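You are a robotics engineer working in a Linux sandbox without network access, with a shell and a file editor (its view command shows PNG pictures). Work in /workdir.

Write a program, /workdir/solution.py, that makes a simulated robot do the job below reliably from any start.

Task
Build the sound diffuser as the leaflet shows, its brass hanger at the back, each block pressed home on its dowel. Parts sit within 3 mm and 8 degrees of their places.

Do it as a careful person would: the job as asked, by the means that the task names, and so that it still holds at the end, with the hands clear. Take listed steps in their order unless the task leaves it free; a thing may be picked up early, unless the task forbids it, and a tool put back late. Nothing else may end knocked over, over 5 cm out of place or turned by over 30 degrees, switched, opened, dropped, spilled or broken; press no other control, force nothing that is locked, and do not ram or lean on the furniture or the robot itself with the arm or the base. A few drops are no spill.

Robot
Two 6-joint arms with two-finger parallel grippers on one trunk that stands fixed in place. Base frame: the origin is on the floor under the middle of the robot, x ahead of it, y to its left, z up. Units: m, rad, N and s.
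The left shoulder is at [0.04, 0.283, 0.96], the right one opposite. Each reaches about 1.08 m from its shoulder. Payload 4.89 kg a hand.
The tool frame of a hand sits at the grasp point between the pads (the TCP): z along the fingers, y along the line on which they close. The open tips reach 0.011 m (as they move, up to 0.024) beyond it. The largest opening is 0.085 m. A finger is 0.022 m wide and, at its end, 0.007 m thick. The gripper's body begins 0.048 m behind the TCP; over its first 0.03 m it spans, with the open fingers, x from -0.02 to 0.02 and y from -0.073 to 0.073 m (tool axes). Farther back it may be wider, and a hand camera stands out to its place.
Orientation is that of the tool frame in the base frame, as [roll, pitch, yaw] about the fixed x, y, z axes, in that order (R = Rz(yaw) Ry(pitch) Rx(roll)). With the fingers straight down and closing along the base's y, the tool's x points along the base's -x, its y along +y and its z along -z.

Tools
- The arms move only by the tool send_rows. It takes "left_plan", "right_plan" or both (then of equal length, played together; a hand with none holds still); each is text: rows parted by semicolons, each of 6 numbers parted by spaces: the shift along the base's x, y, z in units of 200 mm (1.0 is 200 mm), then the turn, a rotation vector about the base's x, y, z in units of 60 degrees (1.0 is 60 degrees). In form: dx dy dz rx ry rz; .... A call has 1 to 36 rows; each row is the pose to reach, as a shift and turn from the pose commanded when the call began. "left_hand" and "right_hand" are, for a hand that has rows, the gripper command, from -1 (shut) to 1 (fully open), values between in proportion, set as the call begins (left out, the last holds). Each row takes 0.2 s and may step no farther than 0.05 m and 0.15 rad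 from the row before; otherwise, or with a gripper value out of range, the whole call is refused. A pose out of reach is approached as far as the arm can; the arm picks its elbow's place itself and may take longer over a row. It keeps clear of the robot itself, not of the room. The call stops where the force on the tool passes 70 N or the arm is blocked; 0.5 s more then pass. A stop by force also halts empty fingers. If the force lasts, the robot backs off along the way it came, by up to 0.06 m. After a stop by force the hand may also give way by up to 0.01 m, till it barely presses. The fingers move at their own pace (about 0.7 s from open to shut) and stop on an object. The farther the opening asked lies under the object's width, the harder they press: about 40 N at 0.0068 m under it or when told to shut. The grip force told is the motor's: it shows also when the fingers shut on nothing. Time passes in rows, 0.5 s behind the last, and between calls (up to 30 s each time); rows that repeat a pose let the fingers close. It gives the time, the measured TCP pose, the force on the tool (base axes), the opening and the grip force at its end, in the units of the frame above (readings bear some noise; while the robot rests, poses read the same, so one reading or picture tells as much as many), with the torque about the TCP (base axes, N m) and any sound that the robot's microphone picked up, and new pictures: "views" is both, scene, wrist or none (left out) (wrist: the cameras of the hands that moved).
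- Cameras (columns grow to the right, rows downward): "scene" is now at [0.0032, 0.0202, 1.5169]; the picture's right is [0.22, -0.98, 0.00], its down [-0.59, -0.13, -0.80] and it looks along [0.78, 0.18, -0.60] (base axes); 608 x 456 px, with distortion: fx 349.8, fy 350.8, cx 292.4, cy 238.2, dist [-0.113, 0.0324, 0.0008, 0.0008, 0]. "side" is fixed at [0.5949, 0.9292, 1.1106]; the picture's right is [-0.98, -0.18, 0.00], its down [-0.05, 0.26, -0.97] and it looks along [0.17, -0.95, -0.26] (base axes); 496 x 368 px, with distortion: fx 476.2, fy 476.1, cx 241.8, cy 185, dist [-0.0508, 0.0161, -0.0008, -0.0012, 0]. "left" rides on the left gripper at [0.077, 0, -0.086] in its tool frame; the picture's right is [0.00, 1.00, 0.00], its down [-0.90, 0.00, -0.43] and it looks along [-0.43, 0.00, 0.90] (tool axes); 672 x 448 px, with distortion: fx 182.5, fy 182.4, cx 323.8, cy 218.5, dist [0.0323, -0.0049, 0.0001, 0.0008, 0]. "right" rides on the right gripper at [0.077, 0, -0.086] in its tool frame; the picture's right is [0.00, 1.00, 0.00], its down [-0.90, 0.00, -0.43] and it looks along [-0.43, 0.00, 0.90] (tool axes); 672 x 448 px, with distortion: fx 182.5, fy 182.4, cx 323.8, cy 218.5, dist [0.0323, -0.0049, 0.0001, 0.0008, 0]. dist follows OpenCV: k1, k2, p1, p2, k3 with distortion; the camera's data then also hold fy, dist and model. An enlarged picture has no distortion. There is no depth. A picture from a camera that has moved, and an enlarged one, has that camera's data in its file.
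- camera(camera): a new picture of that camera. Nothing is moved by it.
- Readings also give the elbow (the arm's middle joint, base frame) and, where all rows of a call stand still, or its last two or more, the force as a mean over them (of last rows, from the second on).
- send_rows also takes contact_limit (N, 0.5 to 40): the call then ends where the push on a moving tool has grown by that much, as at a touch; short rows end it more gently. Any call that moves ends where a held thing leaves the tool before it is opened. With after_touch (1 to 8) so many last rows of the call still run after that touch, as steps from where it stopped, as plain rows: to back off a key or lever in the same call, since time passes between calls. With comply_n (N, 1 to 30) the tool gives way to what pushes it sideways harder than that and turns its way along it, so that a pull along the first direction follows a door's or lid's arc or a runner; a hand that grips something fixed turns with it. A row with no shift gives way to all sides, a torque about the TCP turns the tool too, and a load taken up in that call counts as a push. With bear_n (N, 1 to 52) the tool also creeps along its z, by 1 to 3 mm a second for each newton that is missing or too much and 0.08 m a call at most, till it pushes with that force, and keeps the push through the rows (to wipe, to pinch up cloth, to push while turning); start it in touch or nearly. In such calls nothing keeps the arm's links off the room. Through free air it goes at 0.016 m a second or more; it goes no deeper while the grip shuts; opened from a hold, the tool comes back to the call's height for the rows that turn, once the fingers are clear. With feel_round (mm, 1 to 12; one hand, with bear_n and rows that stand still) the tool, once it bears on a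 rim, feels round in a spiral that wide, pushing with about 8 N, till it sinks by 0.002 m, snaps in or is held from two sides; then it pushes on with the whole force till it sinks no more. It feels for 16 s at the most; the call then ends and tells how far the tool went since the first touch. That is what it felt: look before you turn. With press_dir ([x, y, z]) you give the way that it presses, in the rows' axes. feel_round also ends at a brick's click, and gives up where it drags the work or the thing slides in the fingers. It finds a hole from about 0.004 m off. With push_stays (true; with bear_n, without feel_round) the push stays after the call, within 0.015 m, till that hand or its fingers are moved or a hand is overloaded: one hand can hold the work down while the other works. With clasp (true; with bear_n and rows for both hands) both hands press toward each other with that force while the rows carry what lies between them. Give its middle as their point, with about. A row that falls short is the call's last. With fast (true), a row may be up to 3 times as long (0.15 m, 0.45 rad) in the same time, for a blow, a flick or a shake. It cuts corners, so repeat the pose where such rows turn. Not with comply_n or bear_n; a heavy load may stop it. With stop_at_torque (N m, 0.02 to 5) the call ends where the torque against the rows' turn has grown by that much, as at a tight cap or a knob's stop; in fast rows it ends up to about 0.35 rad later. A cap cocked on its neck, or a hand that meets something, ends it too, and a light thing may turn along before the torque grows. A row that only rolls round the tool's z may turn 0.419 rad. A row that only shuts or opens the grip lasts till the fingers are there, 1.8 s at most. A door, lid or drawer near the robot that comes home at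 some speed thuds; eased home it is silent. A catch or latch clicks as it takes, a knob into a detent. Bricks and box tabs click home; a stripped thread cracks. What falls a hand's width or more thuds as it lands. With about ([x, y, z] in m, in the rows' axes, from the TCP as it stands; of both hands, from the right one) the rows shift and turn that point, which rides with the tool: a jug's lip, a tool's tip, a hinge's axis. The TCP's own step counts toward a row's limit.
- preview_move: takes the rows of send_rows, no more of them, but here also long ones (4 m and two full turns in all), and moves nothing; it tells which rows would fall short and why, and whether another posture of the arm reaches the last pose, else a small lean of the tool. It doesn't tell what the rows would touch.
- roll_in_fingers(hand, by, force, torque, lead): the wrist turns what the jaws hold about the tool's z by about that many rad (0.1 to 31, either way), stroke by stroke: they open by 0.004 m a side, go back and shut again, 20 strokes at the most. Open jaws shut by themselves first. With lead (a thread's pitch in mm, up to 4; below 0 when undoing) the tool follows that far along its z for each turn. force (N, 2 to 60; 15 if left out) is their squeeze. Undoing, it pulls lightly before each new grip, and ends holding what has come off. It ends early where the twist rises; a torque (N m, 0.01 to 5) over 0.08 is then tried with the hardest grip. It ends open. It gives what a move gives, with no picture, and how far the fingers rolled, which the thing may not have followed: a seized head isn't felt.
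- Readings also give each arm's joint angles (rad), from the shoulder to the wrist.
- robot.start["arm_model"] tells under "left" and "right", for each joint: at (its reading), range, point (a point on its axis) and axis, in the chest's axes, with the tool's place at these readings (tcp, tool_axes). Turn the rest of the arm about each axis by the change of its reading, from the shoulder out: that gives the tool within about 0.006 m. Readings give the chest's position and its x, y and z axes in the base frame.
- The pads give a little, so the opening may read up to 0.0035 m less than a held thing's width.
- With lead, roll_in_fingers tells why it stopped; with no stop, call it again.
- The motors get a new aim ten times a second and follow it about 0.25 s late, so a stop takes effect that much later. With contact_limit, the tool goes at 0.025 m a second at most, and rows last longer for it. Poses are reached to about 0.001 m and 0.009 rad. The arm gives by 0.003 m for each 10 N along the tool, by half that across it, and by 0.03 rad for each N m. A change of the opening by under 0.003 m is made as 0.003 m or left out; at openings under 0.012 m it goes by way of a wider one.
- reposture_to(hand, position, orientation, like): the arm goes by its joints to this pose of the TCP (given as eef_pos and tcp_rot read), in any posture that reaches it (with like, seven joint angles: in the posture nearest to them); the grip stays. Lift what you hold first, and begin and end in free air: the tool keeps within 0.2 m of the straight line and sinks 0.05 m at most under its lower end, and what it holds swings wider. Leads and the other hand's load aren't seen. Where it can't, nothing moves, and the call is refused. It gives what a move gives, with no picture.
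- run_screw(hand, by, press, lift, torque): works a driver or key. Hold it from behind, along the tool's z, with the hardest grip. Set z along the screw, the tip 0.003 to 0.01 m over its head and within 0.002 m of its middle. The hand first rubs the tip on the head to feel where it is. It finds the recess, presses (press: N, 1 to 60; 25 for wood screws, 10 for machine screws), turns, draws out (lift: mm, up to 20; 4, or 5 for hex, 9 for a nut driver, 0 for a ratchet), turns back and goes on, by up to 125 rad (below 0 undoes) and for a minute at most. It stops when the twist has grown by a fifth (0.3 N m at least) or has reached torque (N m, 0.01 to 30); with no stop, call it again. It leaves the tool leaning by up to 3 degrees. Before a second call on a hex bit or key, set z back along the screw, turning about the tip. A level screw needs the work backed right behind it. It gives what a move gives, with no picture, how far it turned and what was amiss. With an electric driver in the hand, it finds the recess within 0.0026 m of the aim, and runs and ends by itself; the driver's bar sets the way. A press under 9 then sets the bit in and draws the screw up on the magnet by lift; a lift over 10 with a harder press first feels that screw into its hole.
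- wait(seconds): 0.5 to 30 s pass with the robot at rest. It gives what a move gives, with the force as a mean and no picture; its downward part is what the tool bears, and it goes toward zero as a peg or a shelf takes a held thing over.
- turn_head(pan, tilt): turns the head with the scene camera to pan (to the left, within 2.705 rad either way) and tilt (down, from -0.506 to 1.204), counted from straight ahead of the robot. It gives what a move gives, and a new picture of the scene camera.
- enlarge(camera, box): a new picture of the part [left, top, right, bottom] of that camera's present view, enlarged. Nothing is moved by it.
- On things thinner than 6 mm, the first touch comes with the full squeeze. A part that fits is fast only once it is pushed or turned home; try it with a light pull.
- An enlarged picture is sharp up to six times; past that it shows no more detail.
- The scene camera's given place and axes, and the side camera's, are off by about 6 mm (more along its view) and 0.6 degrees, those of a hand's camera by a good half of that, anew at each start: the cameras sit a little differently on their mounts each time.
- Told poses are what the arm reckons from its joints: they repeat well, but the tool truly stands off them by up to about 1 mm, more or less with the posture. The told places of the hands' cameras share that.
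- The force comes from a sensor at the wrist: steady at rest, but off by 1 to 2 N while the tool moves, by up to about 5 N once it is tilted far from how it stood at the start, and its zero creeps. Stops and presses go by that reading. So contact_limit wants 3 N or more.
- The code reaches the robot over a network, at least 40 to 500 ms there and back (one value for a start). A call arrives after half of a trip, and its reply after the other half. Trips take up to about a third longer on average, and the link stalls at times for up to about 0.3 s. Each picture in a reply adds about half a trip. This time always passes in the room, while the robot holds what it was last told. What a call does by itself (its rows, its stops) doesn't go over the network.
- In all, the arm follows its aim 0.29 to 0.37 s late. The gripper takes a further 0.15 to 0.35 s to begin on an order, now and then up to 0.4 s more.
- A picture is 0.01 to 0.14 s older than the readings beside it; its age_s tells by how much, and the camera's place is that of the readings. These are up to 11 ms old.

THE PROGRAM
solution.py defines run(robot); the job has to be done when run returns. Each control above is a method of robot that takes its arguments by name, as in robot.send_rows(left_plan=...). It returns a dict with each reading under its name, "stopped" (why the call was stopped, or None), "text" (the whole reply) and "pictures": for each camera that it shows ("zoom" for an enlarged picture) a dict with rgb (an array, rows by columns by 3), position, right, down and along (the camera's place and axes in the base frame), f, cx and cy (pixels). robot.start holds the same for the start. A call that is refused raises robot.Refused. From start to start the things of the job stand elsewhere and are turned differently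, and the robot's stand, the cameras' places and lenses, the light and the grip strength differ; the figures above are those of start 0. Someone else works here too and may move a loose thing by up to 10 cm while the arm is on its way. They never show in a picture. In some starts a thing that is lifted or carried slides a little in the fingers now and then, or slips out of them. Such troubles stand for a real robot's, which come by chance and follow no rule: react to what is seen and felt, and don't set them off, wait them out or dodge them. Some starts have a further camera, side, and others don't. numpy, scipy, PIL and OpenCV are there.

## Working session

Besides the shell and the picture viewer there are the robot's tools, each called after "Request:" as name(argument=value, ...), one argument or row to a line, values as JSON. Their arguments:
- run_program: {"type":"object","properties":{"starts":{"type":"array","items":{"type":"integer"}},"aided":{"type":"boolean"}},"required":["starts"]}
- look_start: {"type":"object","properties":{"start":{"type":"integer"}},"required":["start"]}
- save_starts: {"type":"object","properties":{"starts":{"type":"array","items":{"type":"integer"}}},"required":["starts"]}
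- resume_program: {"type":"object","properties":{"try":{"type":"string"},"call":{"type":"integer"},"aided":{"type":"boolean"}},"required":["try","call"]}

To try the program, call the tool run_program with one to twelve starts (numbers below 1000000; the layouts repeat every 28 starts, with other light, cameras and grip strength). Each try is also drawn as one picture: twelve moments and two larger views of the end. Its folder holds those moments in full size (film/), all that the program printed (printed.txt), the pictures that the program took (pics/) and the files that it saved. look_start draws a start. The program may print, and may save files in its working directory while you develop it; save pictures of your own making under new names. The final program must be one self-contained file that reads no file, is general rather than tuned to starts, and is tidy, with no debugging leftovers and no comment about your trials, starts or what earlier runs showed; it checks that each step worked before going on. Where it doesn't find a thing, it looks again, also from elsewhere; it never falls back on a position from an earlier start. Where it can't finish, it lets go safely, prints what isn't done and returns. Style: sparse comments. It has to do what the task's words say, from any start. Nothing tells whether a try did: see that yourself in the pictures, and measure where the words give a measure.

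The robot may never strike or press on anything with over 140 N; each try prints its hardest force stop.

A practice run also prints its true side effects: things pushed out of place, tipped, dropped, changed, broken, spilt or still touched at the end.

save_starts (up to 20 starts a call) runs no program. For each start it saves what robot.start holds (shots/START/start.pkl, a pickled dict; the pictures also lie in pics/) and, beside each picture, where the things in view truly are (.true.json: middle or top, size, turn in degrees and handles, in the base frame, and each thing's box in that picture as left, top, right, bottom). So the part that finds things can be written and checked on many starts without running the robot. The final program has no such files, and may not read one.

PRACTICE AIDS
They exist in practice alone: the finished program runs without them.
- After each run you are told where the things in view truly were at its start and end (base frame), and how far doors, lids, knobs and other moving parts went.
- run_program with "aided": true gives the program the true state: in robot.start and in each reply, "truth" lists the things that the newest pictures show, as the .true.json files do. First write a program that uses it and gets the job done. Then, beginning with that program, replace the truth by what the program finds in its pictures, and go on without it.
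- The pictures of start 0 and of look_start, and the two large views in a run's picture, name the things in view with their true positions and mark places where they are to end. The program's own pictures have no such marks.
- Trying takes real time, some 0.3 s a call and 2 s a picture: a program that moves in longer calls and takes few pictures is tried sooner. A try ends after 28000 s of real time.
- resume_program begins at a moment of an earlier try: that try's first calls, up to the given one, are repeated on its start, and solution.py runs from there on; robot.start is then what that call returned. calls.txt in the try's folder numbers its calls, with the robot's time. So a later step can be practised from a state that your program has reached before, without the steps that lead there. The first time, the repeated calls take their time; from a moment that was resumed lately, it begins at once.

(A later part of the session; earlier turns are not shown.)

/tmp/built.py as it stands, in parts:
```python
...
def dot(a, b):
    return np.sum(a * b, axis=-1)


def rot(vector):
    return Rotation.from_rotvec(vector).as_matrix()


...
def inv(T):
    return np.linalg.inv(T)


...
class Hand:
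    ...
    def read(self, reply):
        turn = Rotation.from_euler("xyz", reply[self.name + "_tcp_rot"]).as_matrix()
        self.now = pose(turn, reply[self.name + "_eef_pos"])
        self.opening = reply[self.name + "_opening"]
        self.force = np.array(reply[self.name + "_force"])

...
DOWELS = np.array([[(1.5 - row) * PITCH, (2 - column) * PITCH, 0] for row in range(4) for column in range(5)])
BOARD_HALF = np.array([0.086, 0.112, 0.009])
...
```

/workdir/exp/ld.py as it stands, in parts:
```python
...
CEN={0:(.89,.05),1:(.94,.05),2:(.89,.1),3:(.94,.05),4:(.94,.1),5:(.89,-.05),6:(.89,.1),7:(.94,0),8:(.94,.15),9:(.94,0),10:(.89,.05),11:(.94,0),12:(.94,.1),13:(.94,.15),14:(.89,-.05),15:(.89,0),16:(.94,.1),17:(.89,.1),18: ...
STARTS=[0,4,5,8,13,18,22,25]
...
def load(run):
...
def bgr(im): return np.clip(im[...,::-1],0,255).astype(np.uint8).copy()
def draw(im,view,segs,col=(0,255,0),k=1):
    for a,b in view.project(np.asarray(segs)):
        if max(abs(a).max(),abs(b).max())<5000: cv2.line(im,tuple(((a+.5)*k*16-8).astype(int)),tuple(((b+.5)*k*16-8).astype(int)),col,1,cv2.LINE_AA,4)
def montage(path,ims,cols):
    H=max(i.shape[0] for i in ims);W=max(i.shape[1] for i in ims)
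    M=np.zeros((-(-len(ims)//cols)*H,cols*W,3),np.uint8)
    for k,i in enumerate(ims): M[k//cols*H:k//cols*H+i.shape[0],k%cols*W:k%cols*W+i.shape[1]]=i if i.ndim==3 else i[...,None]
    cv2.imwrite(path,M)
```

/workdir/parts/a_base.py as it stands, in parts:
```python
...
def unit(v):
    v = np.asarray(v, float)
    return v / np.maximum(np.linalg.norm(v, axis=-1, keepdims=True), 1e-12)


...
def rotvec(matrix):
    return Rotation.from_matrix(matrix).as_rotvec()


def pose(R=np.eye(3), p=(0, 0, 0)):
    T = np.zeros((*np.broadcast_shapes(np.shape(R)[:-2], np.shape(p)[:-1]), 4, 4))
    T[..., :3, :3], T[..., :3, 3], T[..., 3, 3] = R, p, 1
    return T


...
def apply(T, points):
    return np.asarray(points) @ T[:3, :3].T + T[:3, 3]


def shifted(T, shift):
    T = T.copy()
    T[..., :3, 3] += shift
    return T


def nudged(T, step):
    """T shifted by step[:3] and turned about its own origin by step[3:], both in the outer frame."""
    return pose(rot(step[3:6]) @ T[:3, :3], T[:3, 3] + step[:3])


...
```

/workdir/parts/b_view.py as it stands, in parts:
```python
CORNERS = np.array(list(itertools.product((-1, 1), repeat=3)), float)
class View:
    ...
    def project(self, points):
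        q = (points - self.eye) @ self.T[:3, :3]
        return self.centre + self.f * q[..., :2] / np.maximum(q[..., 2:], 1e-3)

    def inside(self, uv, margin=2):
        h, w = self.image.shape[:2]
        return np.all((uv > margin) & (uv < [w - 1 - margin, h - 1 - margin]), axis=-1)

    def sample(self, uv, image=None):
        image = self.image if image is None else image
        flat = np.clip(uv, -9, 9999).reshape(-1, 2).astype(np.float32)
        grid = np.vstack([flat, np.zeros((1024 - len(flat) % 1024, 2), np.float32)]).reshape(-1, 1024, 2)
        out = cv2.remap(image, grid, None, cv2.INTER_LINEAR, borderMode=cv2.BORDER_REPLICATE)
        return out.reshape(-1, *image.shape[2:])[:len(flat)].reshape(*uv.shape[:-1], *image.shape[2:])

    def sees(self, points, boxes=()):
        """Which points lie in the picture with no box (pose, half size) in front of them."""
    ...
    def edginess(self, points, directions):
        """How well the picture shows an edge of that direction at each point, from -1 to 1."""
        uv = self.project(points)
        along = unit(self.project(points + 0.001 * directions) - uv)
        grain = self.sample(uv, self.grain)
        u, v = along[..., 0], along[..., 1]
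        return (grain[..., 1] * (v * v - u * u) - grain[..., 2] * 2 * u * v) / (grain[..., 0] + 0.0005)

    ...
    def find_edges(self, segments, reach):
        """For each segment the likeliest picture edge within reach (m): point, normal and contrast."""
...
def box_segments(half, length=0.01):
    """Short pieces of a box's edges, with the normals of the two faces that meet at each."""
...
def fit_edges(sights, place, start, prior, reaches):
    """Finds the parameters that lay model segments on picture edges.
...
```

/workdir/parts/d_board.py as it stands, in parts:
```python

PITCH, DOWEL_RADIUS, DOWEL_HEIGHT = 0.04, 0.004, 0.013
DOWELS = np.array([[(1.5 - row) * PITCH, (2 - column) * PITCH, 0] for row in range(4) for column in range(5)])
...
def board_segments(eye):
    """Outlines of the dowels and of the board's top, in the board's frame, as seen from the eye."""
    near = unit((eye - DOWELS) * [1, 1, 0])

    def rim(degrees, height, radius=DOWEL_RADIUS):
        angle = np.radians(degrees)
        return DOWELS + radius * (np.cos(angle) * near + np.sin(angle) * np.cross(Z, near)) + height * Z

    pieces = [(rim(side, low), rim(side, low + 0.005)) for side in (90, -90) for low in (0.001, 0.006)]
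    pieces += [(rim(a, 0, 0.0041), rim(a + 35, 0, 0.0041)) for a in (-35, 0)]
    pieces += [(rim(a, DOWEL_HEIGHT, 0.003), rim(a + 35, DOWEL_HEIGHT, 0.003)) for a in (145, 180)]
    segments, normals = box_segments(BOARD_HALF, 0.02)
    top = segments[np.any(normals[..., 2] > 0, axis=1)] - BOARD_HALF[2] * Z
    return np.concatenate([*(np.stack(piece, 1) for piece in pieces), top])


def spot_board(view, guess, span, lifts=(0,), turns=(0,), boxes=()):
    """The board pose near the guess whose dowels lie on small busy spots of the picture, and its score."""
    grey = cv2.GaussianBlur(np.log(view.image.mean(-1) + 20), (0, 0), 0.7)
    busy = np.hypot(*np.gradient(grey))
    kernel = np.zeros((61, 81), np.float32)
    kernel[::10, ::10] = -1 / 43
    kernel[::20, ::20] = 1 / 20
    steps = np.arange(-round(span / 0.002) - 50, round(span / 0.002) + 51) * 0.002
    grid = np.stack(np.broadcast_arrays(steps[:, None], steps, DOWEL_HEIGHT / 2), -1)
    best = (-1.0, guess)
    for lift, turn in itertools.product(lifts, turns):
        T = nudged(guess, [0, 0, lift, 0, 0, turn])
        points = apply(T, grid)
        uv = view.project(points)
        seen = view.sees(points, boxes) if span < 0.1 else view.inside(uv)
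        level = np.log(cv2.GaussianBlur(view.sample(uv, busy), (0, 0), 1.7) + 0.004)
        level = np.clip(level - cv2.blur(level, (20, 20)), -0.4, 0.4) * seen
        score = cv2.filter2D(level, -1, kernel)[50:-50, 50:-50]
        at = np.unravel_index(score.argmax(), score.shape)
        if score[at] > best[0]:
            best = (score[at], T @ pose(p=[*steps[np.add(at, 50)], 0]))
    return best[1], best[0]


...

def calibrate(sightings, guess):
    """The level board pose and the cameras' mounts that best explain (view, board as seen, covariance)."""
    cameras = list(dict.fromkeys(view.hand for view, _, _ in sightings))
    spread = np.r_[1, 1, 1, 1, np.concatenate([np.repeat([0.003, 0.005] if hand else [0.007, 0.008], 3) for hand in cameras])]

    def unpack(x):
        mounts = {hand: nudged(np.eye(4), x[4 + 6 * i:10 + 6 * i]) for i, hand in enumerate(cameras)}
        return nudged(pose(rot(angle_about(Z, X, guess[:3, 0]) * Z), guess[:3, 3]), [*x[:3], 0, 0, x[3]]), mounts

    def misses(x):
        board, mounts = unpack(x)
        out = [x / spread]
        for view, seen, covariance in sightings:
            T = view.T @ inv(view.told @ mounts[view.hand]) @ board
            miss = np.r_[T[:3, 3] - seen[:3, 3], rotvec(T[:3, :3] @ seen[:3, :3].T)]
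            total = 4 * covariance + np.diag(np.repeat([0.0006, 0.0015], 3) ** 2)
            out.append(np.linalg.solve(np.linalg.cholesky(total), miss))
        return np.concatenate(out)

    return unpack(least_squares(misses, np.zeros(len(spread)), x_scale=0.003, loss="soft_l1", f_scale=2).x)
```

View /workdir/pics/m.png

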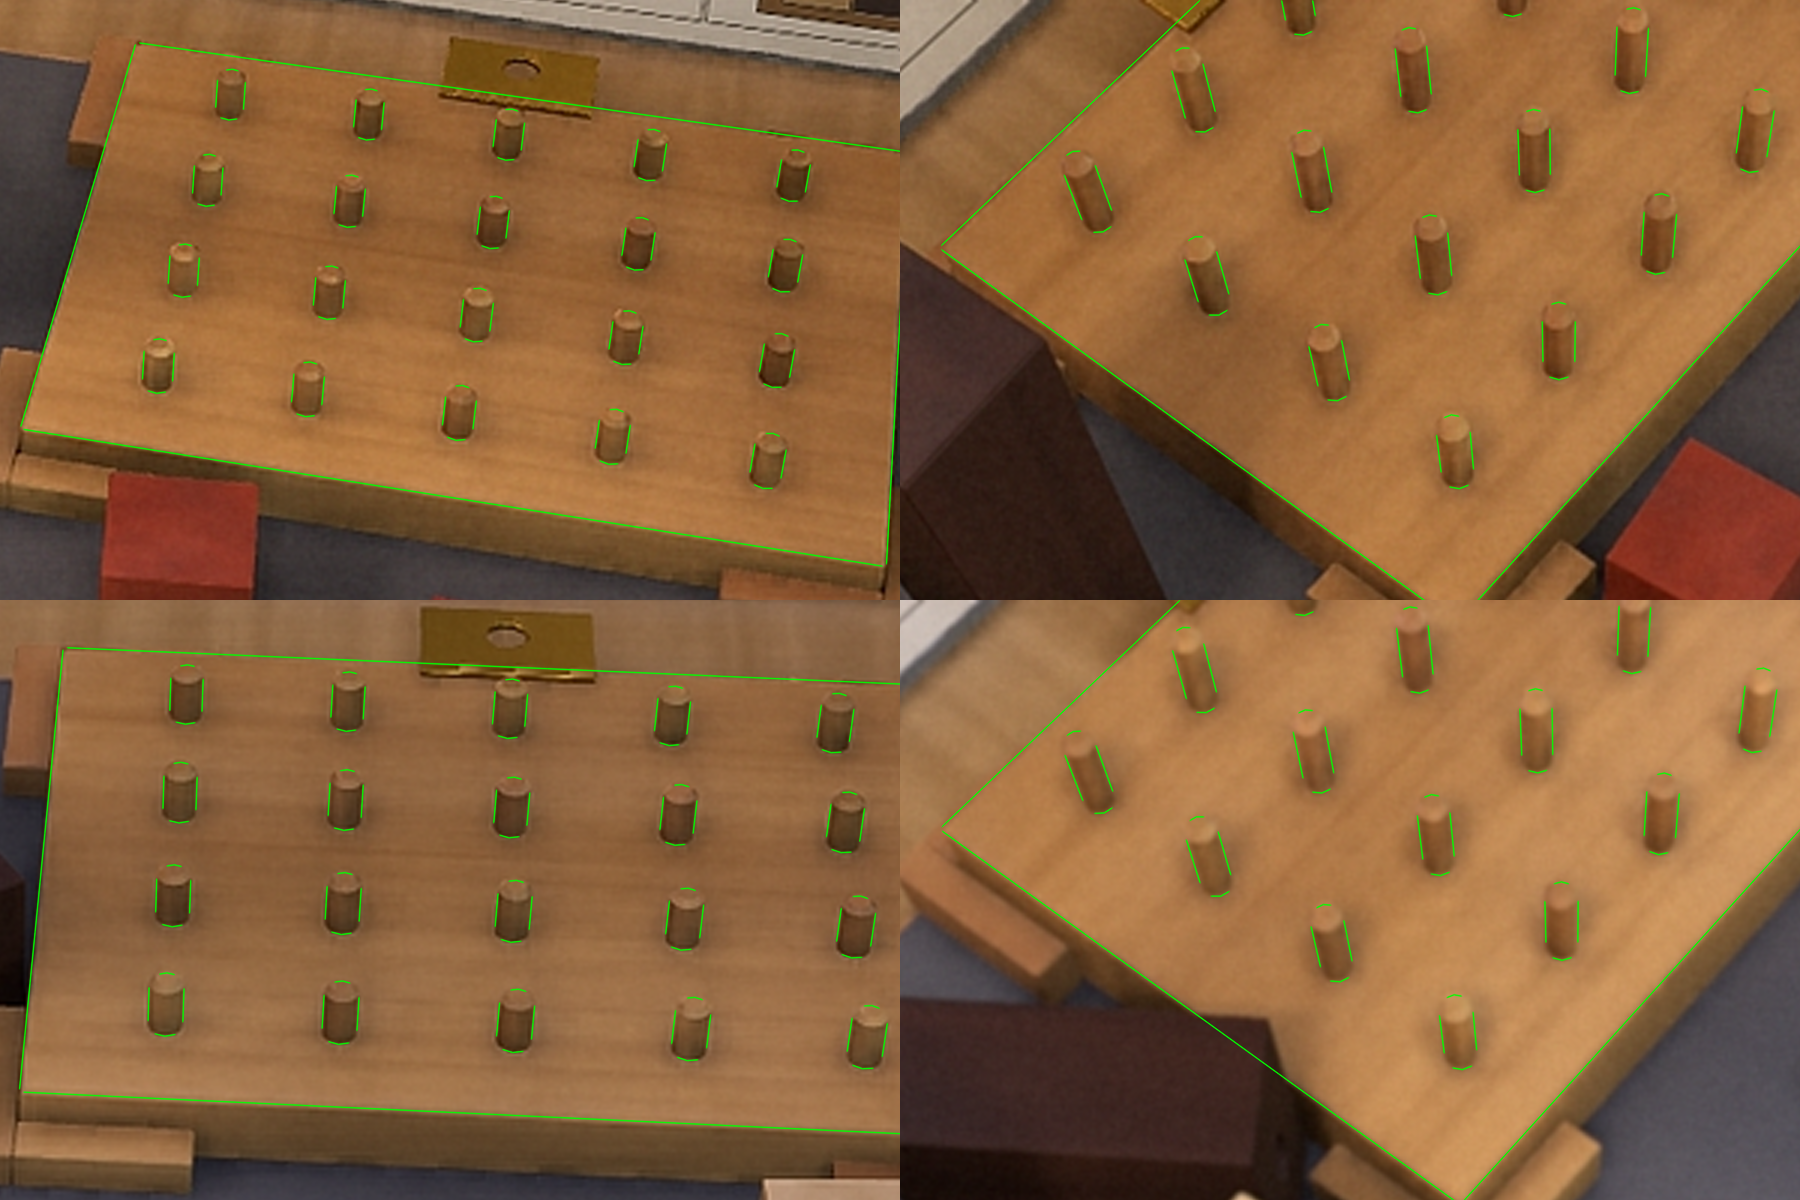

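```bash
cd /workdir; python - <<'E'
s=open('parts/d_board.py').read()
a=s.index('def spot_board');b=s.index('def calibrate')
s=s[:a]+'''def spot_board(view, around, span=0.36):
    """The board pose whose grid of dowels best matches the picture's small busy spots, and its score."""
    busy = np.hypot(*np.gradient(cv2.GaussianBlur(np.log(view.image.mean(-1) + 20), (0, 0), 0.7)))
    kernel = np.zeros((61, 81), np.float32)
    kernel[::10, ::10] = -1 / 43
    kernel[::20, ::20] = 1 / 20
    steps = np.arange(-span - 0.1, span + 0.1, 0.002)
    grid = np.stack(np.broadcast_arrays(steps[:, None], steps, DOWEL_HEIGHT / 2), -1)
    best = (-1.0, None)
    for lift, turn in itertools.product(np.arange(-0.09, 0.1, 0.03), np.arange(-0.3, 0.31, 0.06)):
        T = pose(rot(turn * Z), around + lift * Z)
        uv = view.project(apply(T, grid))
        level = np.log(cv2.GaussianBlur(view.sample(uv, busy), (0, 0), 1.7) + 0.004)
        level = 0.6 * np.tanh((level - cv2.blur(level, (20, 20))) / 0.6) * view.inside(uv)
        score = cv2.filter2D(level, -1, kernel)[50:-50, 50:-50]
        at = np.unravel_index(score.argmax(), score.shape)
        if score[at] > best[0]:
            best = (score[at], T @ pose(p=[*steps[np.add(at, 50)], 0]))
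    return best[1], best[0]


def best_shift(view, segments, span, depth=0.0):
    """The shift across (and along) the line of sight that lays the most segments on edges."""
    ray = segments.mean((0, 1)) - view.eye
    right = unit(np.cross(view.T[:3, 1], ray))
    steps = np.arange(-round(span / 0.0012), round(span / 0.0012) + 1) * 0.0012
    depths = np.arange(-round(depth / 0.02), round(depth / 0.02) + 1) * 0.02
    shifts = np.array(list(itertools.product(steps, steps, depths))) @ [right, unit(np.cross(ray, right)), ray]
    score = view.edginess(segments.mean(1) + shifts[:, None], unit(segments[:, 1] - segments[:, 0])).mean(1)
    return shifts[score.argmax()]


def fit_board(view, guess, prior, span, depth=0.0, boxes=()):
    """The board's pose as this view sees it, with its covariance and the number of edges that agree."""
    def visible(T):
        local = board_segments(apply(inv(T), view.eye))
        local = local[view.sees(apply(T, local.mean(1)), boxes)]
        return view, local, apply(T, local)

    if len(visible(guess)[1]) < 20:
        return guess, np.diag(np.square(prior)), 0
    guess = shifted(guess, best_shift(view, visible(guess)[2], span, depth))
    x, covariance, share = fit_edges(lambda x: [visible(nudged(guess, x))],
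                                     lambda x, v, p: v.project(apply(nudged(guess, x), p)),
                                     np.zeros(6), prior, (0.003, 0.002, 0.0015, 0.001, 0.001))
    return nudged(guess, x), covariance, share * len(visible(guess)[1])


'''+s[b:]
open('parts/d_board.py','w').write(s)
E
cat > exp/cal.py <<'E'
import sys;sys.path.insert(0,'/workdir/exp')
from ld import *
out={}
for s in STARTS:
    b,V,L=load(f'008_start{s}');t=time.process_time()
    tr=np.r_[CEN[s],.772]
    def e(T): return np.round((T[:3,3]-tr)*1e3,1),np.round(rotvec(T[:3,:3])*1e3,1)
    T,sc=spot_board(V[0],np.array([.85,0,.76]))
    T1,cov,n=fit_board(V[3],T,np.repeat([.03,.02],3),.008,.06)
    print(s,'scene',*e(T),round(sc,2),*e(T1),round(n),round(time.process_time()-t,1))
    S=[(V[3],T1,cov)]
    T0,cov,n=fit_board(V[11],pose(p=T1[:3,3]),np.repeat([.02,.02],3),.02,.06);print('   hand',*e(T0),round(n))
    ns=[]
    for v in V[5:]:
        T1,cov,n=fit_board(v,pose(p=T0[:3,3]),np.repeat([.01,.01],3),.012,.02)
        ns.append(round(n))
        if n>30: S.append((v,T1,cov))
    B,M=calibrate(S,T0)
    print('   =>',ns,*e(B),[np.round(np.r_[m[:3,3],rotvec(m[:3,:3])]*1e3,1) for m in M.values()],round(time.process_time()-t,1))
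    out[s]=(B,{(h.name if h else 'scene'):m for h,m in M.items()})
    print('   resid',[np.round(((v.T@inv(v.told@M[v.hand])@B)[:3,3]-T[:3,3])*1e3,1) for v,T,c in S])
pickle.dump(out,open('/workdir/exp/cal.pkl','wb'))
E
python exp/cal.py
```

```text
0 scene [  8.   4. -12.] [0. 0. 0.] 0.91 [-0.4  6.2 -4.4] [ 7.2  1.9 -0.5] 182 3.2
   hand [-4.3 -2.7  0.6] [ 2.6 -0.8 -4.4] 111
   => [71, 87, 0, 0, 0, 0, 110, 101, 0, 0] [-2.6 -0.1  5.7] [ 0.   0.  -0.7] [array([ 0.3, -4.1, -8.1,  0.7,  4.4, -5.5]), array([-1.5,  0.1, -4.7,  1.6,  1. , -4.5]), array([-2. ,  2.1, -0.2, -5.1,  6.1,  7.1])] 4.1
   resid [array([-0.1, -0. ,  0.1]), array([-0.5,  0.3,  0. ]), array([ 0. , -0.6,  0.2]), array([ 0. ,  0.5, -0. ]), array([ 0.3, -0.3,  0. ])]
4 scene [ 0. -4. 18.] [0. 0. 0.] 0.9 [11.1  0.8  9.8] [-1.3 13.  -0.6] 124 2.5
   hand [-2.3 -3.6  3.6] [ 2.   3.9 -6.6] 95
   => [79, 85, 0, 0, 0, 0, 95, 118, 0, 0] [-0.7 -0.3  1.1] [0.  0.  2.4] [array([ 1.5, 25.8, -2.4,  9.5, -1.5, -2.4]), array([ 0.2,  3.1,  2.9,  2.7, -2.8, -8.5]), array([ 1.9,  0.9, -3. , -1.8, -1.2, -5.3])] 3.2
   resid [array([ 0.1, -0. , -0.1]), array([0.6, 0.1, 0. ]), array([-0.3,  0.4, -0.3]), array([ 0.5, -0.3, -0. ]), array([-0.6, -0.3,  0.1])]
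5 scene [ 38.  -4. -12.] [0. 0. 0.] 0.94 [10.6 -1.1 12.2] [ 2.5 -9.2 -8.7] 183 2.8
   hand [-0.3  4.8  0.2] [ 6.  -5.5  4.3] 115
   => [78, 80, 0, 0, 0, 0, 115, 115, 0, 0] [ 0.8  0.3 -2.3] [0.  0.  1.9] [array([ 5.7,  6.3,  2.1, -8.7, -4.7, -9.6]), array([-1.3, -2.7,  2.9,  1. ,  7.7,  1.7]), array([ 3.6, -2.1,  6.2,  1. ,  1. ,  2.7])] 3.5
   resid [array([-0. , -0. , -0.1]), array([ 0.3, -0.4,  0.2]), array([ 0.1,  1. , -0.2]), array([ 0.1, -0.9, -0.1]), array([-0.3,  0.6, -0.4])]
8 scene [-14. -12.  18.] [0. 0. 0.] 0.93 [-9.4 -8.8 15.7] [-0.  -9.2 -9.5] 179 2.3
   hand [-1.1 -2.1  0.2] [ 0.7 -1.2  1.3] 131
   => [80, 69, 26, 0, 42, 0, 130, 104, 0, 0] [-0.7 -0.6  0. ] [ 0.  0. -2.] [array([ 1.3, -4.2, 16.9, -8.1, -6.4, -3.5]), array([-1.3,  0.7, -0.4, -0.5, -0.9,  2.2]), array([-2.5,  0.7, -9.7,  6.7, -1.4,  0.9])] 3.1
   resid [array([ 0.1,  0. , -0.1]), array([-0.7,  0.3, -0.2]), array([ 0.1, -0.6, -0. ]), array([0.1, 0.3, 0.3]), array([ 0.1,  0.3, -0.4]), array([ 0.2, -0.5,  0.4])]
13 scene [-14.   4. -12.] [0. 0. 0.] 0.81 [ -6.8   6.8 -19.7] [ 1.  18.  -0.3] 152 2.5
   hand [ -0.1   0.3 -11.8] [-8.6  6.7 -3. ] 69
   => [83, 65, 27, 0, 41, 0, 60, 54, 0, 0] [ 0.9  2.4 -6.5] [ 0.   0.  10.3] [array([11.3,  4.7, -2.4, 16.2, -4.4, -9.2]), array([  2.2,  -1.9,  -0.5,   0.7,  -1.2, -10.5]), array([  0.7,   2.6,   6.5,   5.9,  -0.3, -14.2])] 3.6
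   resid [array([ 0.1, -0. , -0.1]), array([0.1, 0.6, 0.1]), array([-0.3,  0.5, -1.3]), array([ 0. ,  2.7, -0.4]), array([ 4.7, -1.6, -0.5]), array([-2.4, -1.9,  1.3])]
18 scene [-24. -10.  18.] [0. 0. 0.] 0.92 [  2.4 -10.2  -2.9] [  8.4   1.6 -10.3] 175 2.5
   hand [-0.7 -2.5  0.8] [-1.   2.6  1. ] 110
   => [74, 82, 0, 0, 0, 0, 108, 120, 0, 0] [-1.2  0.6 -0.6] [0.  0.  2.4] [array([ -5. ,   2.8,  -4.2,   0.9,  -4.6, -14.1]), array([-0.1,  2.5,  1.1, -0.1, -3.9, -1.2]), array([ 0.2,  3. , -1. ,  1.4,  4.3,  0.8])] 3.2
   resid [array([-0.1,  0. ,  0. ]), array([ 0.1, -0.3, -0.6]), array([ 0.2, -0.2,  0.3]), array([-0.2,  0.2, -0. ]), array([0.2, 0. , 0.1])]
22 scene [-2. -8. 18.] [0. 0. 0.] 0.93 [13.  -5.9  7.4] [-2.7 -8.9 -1.9] 170 2.8
   hand [ 4.3 -1.8  1.2] [-0.8  2.6  8.6] 112
   => [76, 80, 0, 0, 0, 0, 112, 114, 0, 0] [-0.9  0.2  0.5] [ 0.   0.  -0.1] [array([-2.4,  4. , -6.3, -8.6, -3.3,  0.9]), array([ 0.6,  4.8, -0.2, -0.3, -1.4,  7.9]), array([-1.2,  0.3,  4.7,  3.4, -2. , -0.3])] 3.5
   resid [array([-0.1,  0. ,  0.1]), array([-0.1, -0.3,  0. ]), array([ 0.6,  0.1, -0.2]), array([-0.3, -0. , -0.2]), array([0.2, 0.2, 0.2])]
25 scene [-22. -12.  18.] [0. 0. 0.] 0.87 [-3.1 -8.   2. ] [-12.4   5.3   0.8] 163 2.7
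   hand [ 1.2 -0.6  4. ] [-7.8 -3.6 -3.2] 135
   => [69, 54, 23, 0, 39, 0, 133, 88, 0, 0] [ 0.8 -0.8 -2.9] [ 0.   0.  -1.5] [array([-0.6,  6.7,  7.1,  5.9, -5.7,  9.3]), array([ 0.8, -1.6,  4.5, -7.1, -1.9, -1. ]), array([ 5.3,  0.6, -5.9, -4. , -0.3,  3.3])] 3.6
   resid [array([ 0.2,  0. , -0.2]), array([ 0.2, -0.6, -0.6]), array([-0.3, -0.4,  2.7]), array([-0.1, -1.1,  0.3]), array([-0.7,  0.1, -0.7]), array([ 0.5,  1.4, -0.5])]
```

```bash
cd /workdir; cat > /tmp/t.py <<'E'
sys_path=__import__('sys').path.insert(0,'/workdir/exp')
from ld import *
ims=[]
for s,k in ((13,11),(13,12),(25,12),(4,3)):
    b,V,L=load(f'008_start{s}')
    tr=np.r_[CEN[s],.772]
    v=V[k]
    T1,cov,n=fit_board(v,pose(p=tr),np.repeat([.01,.01],3),.012,.04)
    print(T1[:3,3]-tr,rotvec(T1[:3,:3]),n,np.sqrt(np.diag(cov))*1e3)
    uv=v.project(apply(T1,CORNERS*BOARD_HALF));lo=np.maximum(uv.min(0)-5,0).astype(int)
    im=cv2.resize(bgr(v.image*1.2),None,fx=2.5,fy=2.5,interpolation=cv2.INTER_CUBIC)
    draw(im,v,apply(T1,board_segments(apply(inv(T1),v.eye))),k=2.5)
    lo=(lo*2.5).astype(int);ims.append(im[lo[1]:lo[1]+500,lo[0]:lo[0]+850])
montage('pics/m.png',ims,2)
E
python /tmp/t.py
```

```text
[-0.0046  0.0022 -0.0064] [ 0.004  -0.0034  0.0093] 86.52756 [0.1597 0.1553 0.1724 0.9269 0.9226 0.8123]
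[ 0.0033 -0.0009  0.0017] [ 0.0046 -0.0003 -0.0001] 66.19378 [0.2248 0.2187 0.191  1.4708 1.3925 1.1653]
[-0.0031  0.0036 -0.0065] [ 0.0009 -0.0034  0.0036] 87.332886 [0.1348 0.1642 0.144  1.0675 1.0163 0.8536]
[0.0116 0.0007 0.0058] [-0.006  -0.018  -0.0003] 137.3577 [0.4085 0.0408 0.3089 0.8525 0.9552 0.6032]
```

View /workdir/pics/m.png

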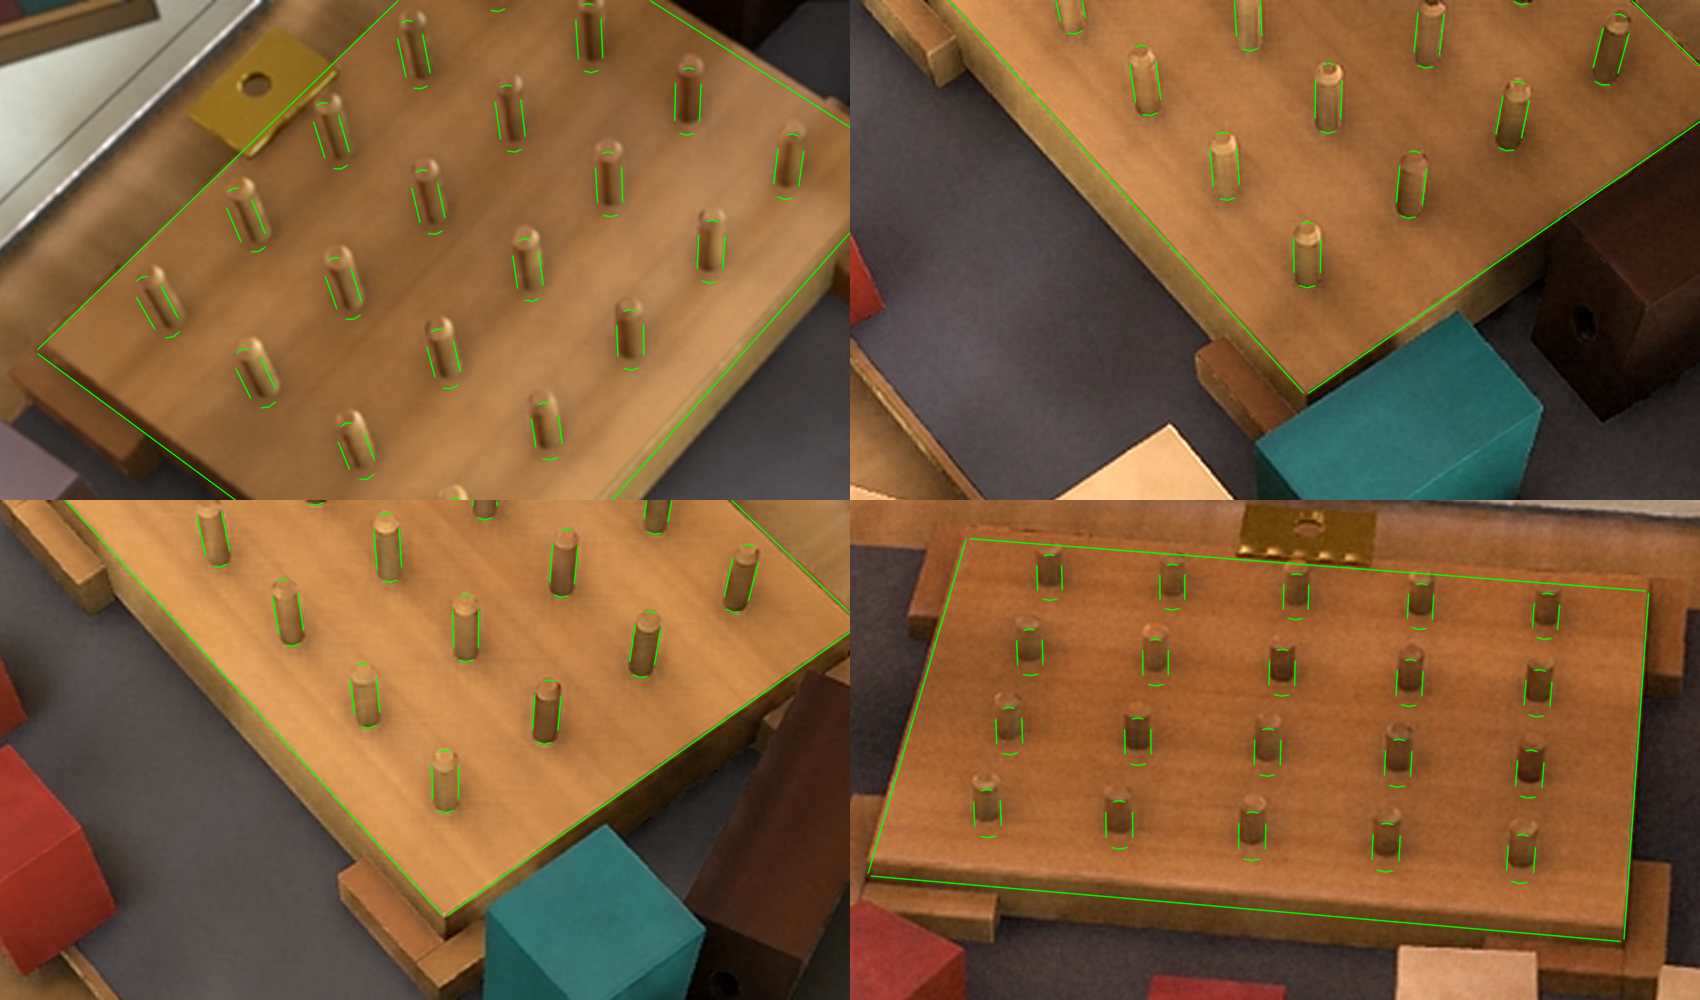

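```bash
cd /workdir; python - <<'E'
s=open('parts/d_board.py').read()
s=s.replace("pieces = [(rim(side, low), rim(side, low + 0.005)) for side in (90, -90) for low in (0.001, 0.006)]","pieces = [(rim(side, 0.001), rim(side, 0.011)) for side in (90, -90)]")
s=s.replace("box_segments(BOARD_HALF, 0.02)","box_segments(BOARD_HALF, 0.007)")
s=s.replace('''def best_shift(view, segments, span, depth=0.0):
    """The shift across (and along) the line of sight that lays the most segments on edges."""''','''def best_shifts(view, segments, span, depth=0.0, count=1):
    """The distinct shifts across (and along) the line of sight that lay the most segments on edges."""''')
s=s.replace('''    return shifts[score.argmax()]
''','''    best = []
    while len(best) < count and score.max() > -1:
        best.append(shifts[score.argmax()])
        score[np.linalg.norm(np.cross(shifts - best[-1], unit(ray)), axis=1) < 0.002] = -1
    return best
''')
a=s.index("    if len(visible(guess)[1]) < 20");b=s.index("def calibrate")
s=s[:a]+'''    def fit(T):
        x, covariance, share = fit_edges(lambda x: [visible(nudged(T, x))],
                                         lambda x, v, p: v.project(apply(nudged(T, x), p)),
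                                         np.zeros(6), prior, (0.003, 0.002, 0.0015, 0.001, 0.001))
        return nudged(T, x), covariance, share * len(visible(T)[1])

    if len(visible(guess)[1]) < 20:
        return guess, np.diag(np.square(prior)), 0
    return max((fit(shifted(guess, shift)) for shift in best_shifts(view, visible(guess)[2], span, depth, 6)),
               key=lambda result: result[2])


'''+s[b:]
open('parts/d_board.py','w').write(s)
E
python exp/cal.py
```

```text
0 scene [  8.   4. -12.] [0. 0. 0.] 0.91 [ 0.8  6.2 -5.6] [ 8.9  0.5 -0.4] 200 2.9
   hand [-4.8 -2.5  0.8] [ 0.3  3.2 -6.9] 132
   => [92, 105, 0, 0, 0, 19, 131, 120, 0, 0] [-2.7 -0.2  5.4] [ 0.   0.  -2.3] [array([-2. , -5.9, -9.2, -0.9,  6.3, -5.5]), array([-0.2, -0.1, -3.9,  1.8, -4.1, -4.8]), array([-2.4,  1.6, -0.2, -6.7,  6.9,  8.2])] 4.3
   resid [array([-0.1,  0. ,  0.1]), array([-0.2,  0.2, -0.2]), array([ 0.1, -0.3, -0.2]), array([0.1, 0.4, 0. ]), array([ 0.2, -0.3,  0. ])]
4 scene [ 0. -4. 18.] [0. 0. 0.] 0.9 [12.5  0.9 10.4] [ -8.2 -14.4  -0.8] 196 2.3
   hand [-2.6 -3.6  3.6] [ 0.1  6.5 -7.9] 125
   => [105, 102, 0, 0, 0, 25, 125, 137, 0, 0] [-0.6 -0.2  0.8] [0.  0.  2.2] [array([  8. ,   0.6,  -4.7, -12.6,  -7.7,   5.3]), array([ 1. ,  3. ,  3.6,  3.1, -5.9, -9.3]), array([ 1. ,  0.9, -2.6, -1.8,  2.2, -4.8])] 3.7
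   resid [array([-0. , -0.1,  0. ]), array([ 0.7,  0.1, -0.2]), array([-0.2,  0.4, -0.7]), array([ 0.5, -0.2,  0.1]), array([-0.8, -0.5,  0.4])]
5 scene [ 38.  -4. -12.] [0. 0. 0.] 0.94 [11.8 -1.1 11. ] [  1.4 -15.3  -9. ] 186 2.7
   hand [-0.5  4.7  0.1] [ 3.4 -3.4  3.6] 134
   => [96, 101, 0, 0, 27, 0, 133, 129, 0, 0] [ 0.7  0.1 -2.5] [0.  0.  1.3] [array([  5.7,   0.2,   0.6, -14.2,  -4.5,  -9.3]), array([-0.2, -3. ,  3.1,  0.4,  3.9,  1.7]), array([ 3. , -2.3,  6.5,  0.6,  2.5,  3.7])] 4.0
   resid [array([-0.1, -0. ,  0. ]), array([ 0.6, -0.5, -0.1]), array([ 0. ,  1.1, -0.4]), array([ 0.1, -0.8,  0.1]), array([-0.3,  0.6, -0.5])]
8 scene [-14. -12.  18.] [0. 0. 0.] 0.93 [-8.9 -8.8 15.1] [  0.3 -12.5 -10.2] 196 2.7
   hand [-1.8 -1.9  0.8] [-0.8  5.   0.3] 162
   => [106, 77, 30, 0, 64, 0, 160, 112, 31, 0] [-0.7 -1.  -0.3] [ 0.   0.  -3.1] [array([  1.4,  -7.7,  16.1, -11.2,  -6.3,  -3.1]), array([-1.4,  0.5, -0.3,  0. , -2.7,  3.7]), array([-3.5,  1. , -8.7,  8.3,  1.9,  1.8])] 4.6
   resid [array([ 0.1,  0. , -0. ]), array([-0.1,  0.6, -0.3]), array([-0. , -0.9, -0.2]), array([0.1, 0.2, 0.3]), array([ 0.4, -0.1, -1.4]), array([-0. , -1.1,  0.8]), array([-1. ,  0.8,  1.3])]
13 scene [-14.   4. -12.] [0. 0. 0.] 0.81 [ -3.3   7.  -22.2] [ 5.9 25.6  2.9] 181 2.4
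   hand [ 0.  -2.1 -8.5] [-10.3  11.7  -6.5] 142
   => [107, 70, 31, 0, 62, 0, 143, 83, 31, 0] [-0.8  0.1  0.6] [0.  0.  4.1] [array([  1.7,  10. , -12.3,  23.4,   4.9,  -7.4]), array([ 2.9,  1.1, -7.8,  0.9, -8. , -4.8]), array([-1.8,  1.4,  0. , -0.6,  1.2, -7.5])] 4.4
   resid [array([-0.1, -0. , -0. ]), array([ 0.6, -0. , -0.9]), array([-0.3,  0.3, -1.2]), array([-0.1, -1.2, -2.3]), array([ 0.5,  0.5, -0.9]), array([ 0.2, -0.1,  0.9]), array([-1.5, -1.6,  0.7]), array([0.6, 0.1, 1.2])]
18 scene [-24. -10.  18.] [0. 0. 0.] 0.92 [  4.2 -10.3  -4.5] [ 9.  -6.4 -9.8] 183 2.5
   hand [-1.3 -2.2  1. ] [-2.8  6.2 -0.3] 130
   => [96, 104, 0, 0, 0, 26, 130, 130, 0, 0] [-1.2  0.5 -1.2] [0.  0.  1.2] [array([ -6.7,  -5.2,  -6.2,  -6.1,  -3.3, -13.2]), array([ 0.7,  2.3,  2.2,  0.4, -7.6, -1.1]), array([-0.3,  2.5, -0.7,  0.4,  4.9,  2.4])] 4.1
   resid [array([-0.1,  0. ,  0.1]), array([ 0.2, -0.2, -0.5]), array([ 0.1,  0. , -0. ]), array([-0.1,  0.1,  0. ]), array([ 0.1,  0. , -0.2])]
22 scene [-2. -8. 18.] [0. 0. 0.] 0.93 [14.4 -5.9  5.9] [ -2.8 -14.4  -1.9] 187 2.9
   hand [ 4.2 -1.9  1.1] [-4.3  6.1  6.1] 133
   => [101, 99, 0, 0, 0, 21, 131, 128, 0, 0] [-0.8 -0.   0.1] [ 0.   0.  -1.8] [array([ -3.5,  -1.9,  -8.4, -13.6,  -2.3,   2.1]), array([ 1.7,  4.6,  0.4, -0.5, -5.8,  7.9]), array([-1.8, -0. ,  5.1,  2.8, -0.5,  1.4])] 4.2
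   resid [array([-0.1,  0. ,  0.1]), array([ 0.1, -0.3, -0.2]), array([ 0.6,  0.2, -0.5]), array([-0.3, -0. ,  0.1]), array([0. , 0.2, 0.2])]
25 scene [-22. -12.  18.] [0. 0. 0.] 0.87 [-2.1 -8.   0.8] [-12.    2.7  -0.4] 188 2.8
   hand [ 0.  -0.2  4.8] [-7.9 -1.7 -3.6] 147
   => [103, 77, 27, 0, 59, 0, 149, 100, 31, 0] [ 0.4 -0.3 -2.4] [ 0.   0.  -0.5] [array([ 0.4,  4.2,  5. ,  4. , -7.1,  7.9]), array([ 1.2, -1.3,  3.6, -7.7, -2.1, -1.6]), array([ 4. , -0.5, -5.7, -3.5,  0.6,  4.6])] 4.2
   resid [array([ 0.1,  0. , -0.1]), array([-0. , -0.3, -1. ]), array([-0. ,  0.7,  0.4]), array([-0.4, -0.4,  0.3]), array([ 0.5, -0.1, -1.6]), array([-0.1,  0.7, -0.3]), array([ 0.3, -0.3,  0.1])]
```

```bash
cd /workdir; cat > /tmp/t.py <<'E'
sys_path=__import__('sys').path.insert(0,'/workdir/exp')
from ld import *
cal=pickle.load(open('exp/cal.pkl','rb'))
R=[]
for s in STARTS:
    b,V,L=load(f'008_start{s}');B,M=cal[s]
    for k in (3,5,6,11,12):
        v=V[k];v.T=v.told@M[v.hand.name if v.hand else 'scene']
        T,cov,n=fit_board(v,B,np.repeat([.005,.01],3),.003)
        loc=board_segments(apply(inv(T),v.eye));ok=v.sees(apply(T,loc.mean(1)));loc=loc[ok];idx=np.nonzero(ok)[0]
        at,nrm,con,sc=v.find_edges(apply(T,loc),.001)
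        p=loc.mean(1)
        def miss(q): return dot(v.project(apply(T,q))-at,nrm)/sc
        m=miss(p)
        out=[]
        groups=[(idx<40,None),((idx>=40)&(idx<80),None),((idx>=80)&(idx<120),Z)]+[((idx>=120)&(p@d>BOARD_HALF@abs(d)-1e-4),d) for d in (X,-X,Y,-Y)]
        for g,d in groups:
            g=g&(con>.04)
            if g.sum()<5: out.append(np.nan);continue
            if d is None:
                dd=unit((p-DOWELS[idx%20])*[1,1,0])
            else: dd=d
            J=(miss(p+1e-4*dd)-m)/1e-4
            out.append(np.median((-m/J)[g])*1e3)
        R.append([k,*out])
R=np.array(R)
print('view  side base top  back front left right (outward mm)')
for k in (3,5,6,11,12): print(k,np.round(np.nanmedian(R[R[:,0]==k,1:],0),2),np.round(np.nanstd(R[R[:,0]==k,1:],0),2))
E
python /tmp/t.py 2>/dev/null
```

```text
view  side base top  back front left right (outward mm)
3 [ 0.01 -0.31  0.64 -0.74  0.18 -0.06 -0.02] [0.09 0.23 0.28 0.45 0.14 0.02 0.08]
5 [ 0.01 -0.04  0.58   nan  0.01 -0.04 -0.05] [0.18 0.07 0.14  nan 0.03 0.11 0.04]
6 [-0.07  0.01  0.44   nan -0.   -0.12 -0.06] [0.05 0.08 0.36  nan 0.02 0.04 0.04]
11 [-0.16 -0.14  0.71 -0.14  0.07  0.04 -0.18] [0.19 0.14 0.16 0.31 0.03 0.04 0.85]
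12 [-0.11 -0.12  0.58 -0.35  0.07   nan  0.01] [0.07 0.14 0.27 0.5  0.05  nan 0.04]
```

```bash
cd /workdir; sed -i 's/PITCH, DOWEL_RADIUS, DOWEL_HEIGHT = 0.04, 0.004, 0.013/PITCH, DOWEL_RADIUS, DOWEL_HEIGHT = 0.04, 0.004, 0.014/; s/(rim(a, 0, 0.0041), rim(a + 35, 0, 0.0041))/(rim(a, 0), rim(a + 35, 0))/' parts/d_board.py; python exp/cal.py | grep -v resid | cut -c1-230; python /tmp/t.py 2>/dev/null
```

```text
0 scene [  8.   4. -12.] [0. 0. 0.] 0.91 [ 0.6  6.2 -5.7] [ 9.   1.7 -0.3] 216 2.8
   hand [-4.4 -2.8  0.4] [ 0.5  1.3 -6.3] 149
   => [101, 110, 0, 0, 0, 18, 145, 143, 0, 0] [-2.6  0.1  5.6] [ 0.   0.  -0.1] [array([-0.9, -4.9, -9.5,  0. ,  4.9, -7.1]), array([-0.2, -0. , -4.6,  1.3, -2.6, -6.3]), array([-2.7,  2.2, -0.5, -5.3,  8.9,  6.7])] 4.3
4 scene [ 0. -4. 18.] [0. 0. 0.] 0.9 [12.5  0.9 10.4] [ -7.7 -13.9  -0.6] 215 2.8
   hand [-2.3 -3.8  3.3] [-0.1  4.9 -7.6] 134
   => [109, 110, 0, 0, 0, 26, 137, 145, 0, 0] [-0.5 -0.3  0.7] [0.  0.  2.1] [array([  7.5,   1. ,  -4.6, -12.2,  -7.2,   5.1]), array([ 0.7,  3. ,  3.1,  2.4, -4.5, -9. ]), array([ 1.4,  0.9, -2.9, -2.1,  0.8, -4.7])] 4.2
5 scene [ 0. -4. 18.] [0. 0. 0.] 0.94 [11.5 -1.1 10.9] [ 1.7 -9.6 -9. ] 217 2.8
   hand [-0.3  4.5 -0.2] [ 3.9 -5.   4. ] 152
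   => [101, 108, 0, 0, 27, 0, 153, 153, 0, 0] [ 0.8  0.4 -2.3] [0.  0.  2.9] [array([ 7.2,  5.4,  0.8, -9.2, -6. , -9.9]), array([-0.2, -2.9,  2.7,  0.2,  5. ,  0.4]), array([ 2.6, -1.8,  6.1,  1.5,  4.7,  3. ])] 4.2
8 scene [-16. -14.  18.] [0. 0. 0.] 0.93 [-9.1 -8.8 15. ] [ 0.5 -9.2 -9.8] 214 2.7
   hand [-1.  -2.2 -0. ] [ 0.8 -1.4  1.8] 176
   => [110, 78, 31, 0, 63, 0, 174, 119, 31, 0] [-0.5 -1.  -0.3] [ 0.   0.  -2.4] [array([ 1.2, -4.7, 16.6, -8.4, -6. , -3.8]), array([-2.1,  0.4, -0.5, -0.7,  0.2,  3.8]), array([-3.3,  1.2, -9.1,  7.8,  1.2,  1.4])] 4.5
13 scene [-14.   4. -12.] [0. 0. 0.] 0.81 [ -3.1   7.  -22.4] [ 7.1 24.9  3.8] 179 2.5
   hand [-2.7 -1.4 -7.1] [-4.2  3.8 -0.3] 163
   => [109, 68, 30, 0, 58, 0, 163, 91, 31, 0] [-0.4  0.2 -1.4] [0.  0.  7.3] [array([  2.8,  10. , -11. ,  22.5,   4.1,  -9.7]), array([ 1.9, -0.2, -6.1, -1.5, -4.5, -6.5]), array([-2. ,  1.3,  1.3, -1.6,  2. , -5.7])] 4.5
18 scene [-26. -10.  18.] [0. 0. 0.] 0.92 [  4.  -10.3  -4.5] [ 9.5 -3.2 -9.7] 215 2.8
   hand [-1.  -2.4  0.7] [-2.7  4.9 -0. ] 145
   => [99, 116, 0, 0, 0, 26, 145, 154, 0, 0] [-1.2  0.7 -0.9] [0.  0.  2.7] [array([ -6.1,  -2.1,  -6.3,  -3.3,  -3.9, -14.7]), array([ 0.6,  2.5,  1.4,  0.2, -6.2, -2.1]), array([-0.7,  2.9, -1.1,  0.8,  7.3,  1.4])] 4.3
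22 scene [-4. -8. 18.] [0. 0. 0.] 0.93 [14.4 -5.9  5.9] [ -2.5 -13.6  -2. ] 209 2.9
   hand [ 4.5 -2.2  0.7] [-5.   4.4  6.2] 146
   => [102, 103, 0, 0, 0, 20, 151, 143, 0, 0] [-0.8  0.2  0.2] [ 0.   0.  -0.5] [array([ -2.8,  -1.1,  -8.4, -12.9,  -3. ,   1. ]), array([ 1.6,  4.6, -0.1, -1. , -4.8,  7. ]), array([-2. ,  0.4,  4.6,  3.2,  0.6,  0.5])] 4.2
25 scene [-22. -12.  18.] [0. 0. 0.] 0.86 [-2.  -8.   0.6] [-10.5   3.2  -0.5] 214 2.8
   hand [ 0.7 -0.5  4. ] [-7.2 -5.1 -2.8] 163
   => [110, 85, 27, 0, 56, 0, 163, 124, 31, 0] [ 0.6 -0.2 -2.4] [0.  0.  0.7] [array([ 0.4,  4.4,  5. ,  4.3, -7.1,  6. ]), array([ 0.9, -1.2,  3.5, -8. , -0.5, -2.5]), array([ 3.9, -0.2, -5.8, -3.1,  1.8,  4.2])] 4.8
view  side base top  back front left right (outward mm)
3 [ 0.01 -0.37  0.07 -0.51  0.2  -0.06 -0.01] [0.1  0.22 0.22 0.23 0.13 0.03 0.07]
5 [-0.05 -0.06 -0.06   nan  0.01 -0.03 -0.04] [0.18 0.06 0.12  nan 0.02 0.03 0.02]
6 [-0.07 -0.03 -0.04   nan -0.   -0.07 -0.04] [0.13 0.01 0.26  nan 0.03 0.03 0.04]
11 [-0.13 -0.24 -0.03 -0.17  0.08  0.04 -0.93] [0.13 0.08 0.09 0.16 0.02 0.02 0.37]
12 [-0.12 -0.22 -0.04 -0.2   0.07   nan -0.01] [0.04 0.13 0.1  0.14 0.05  nan 0.04]
```

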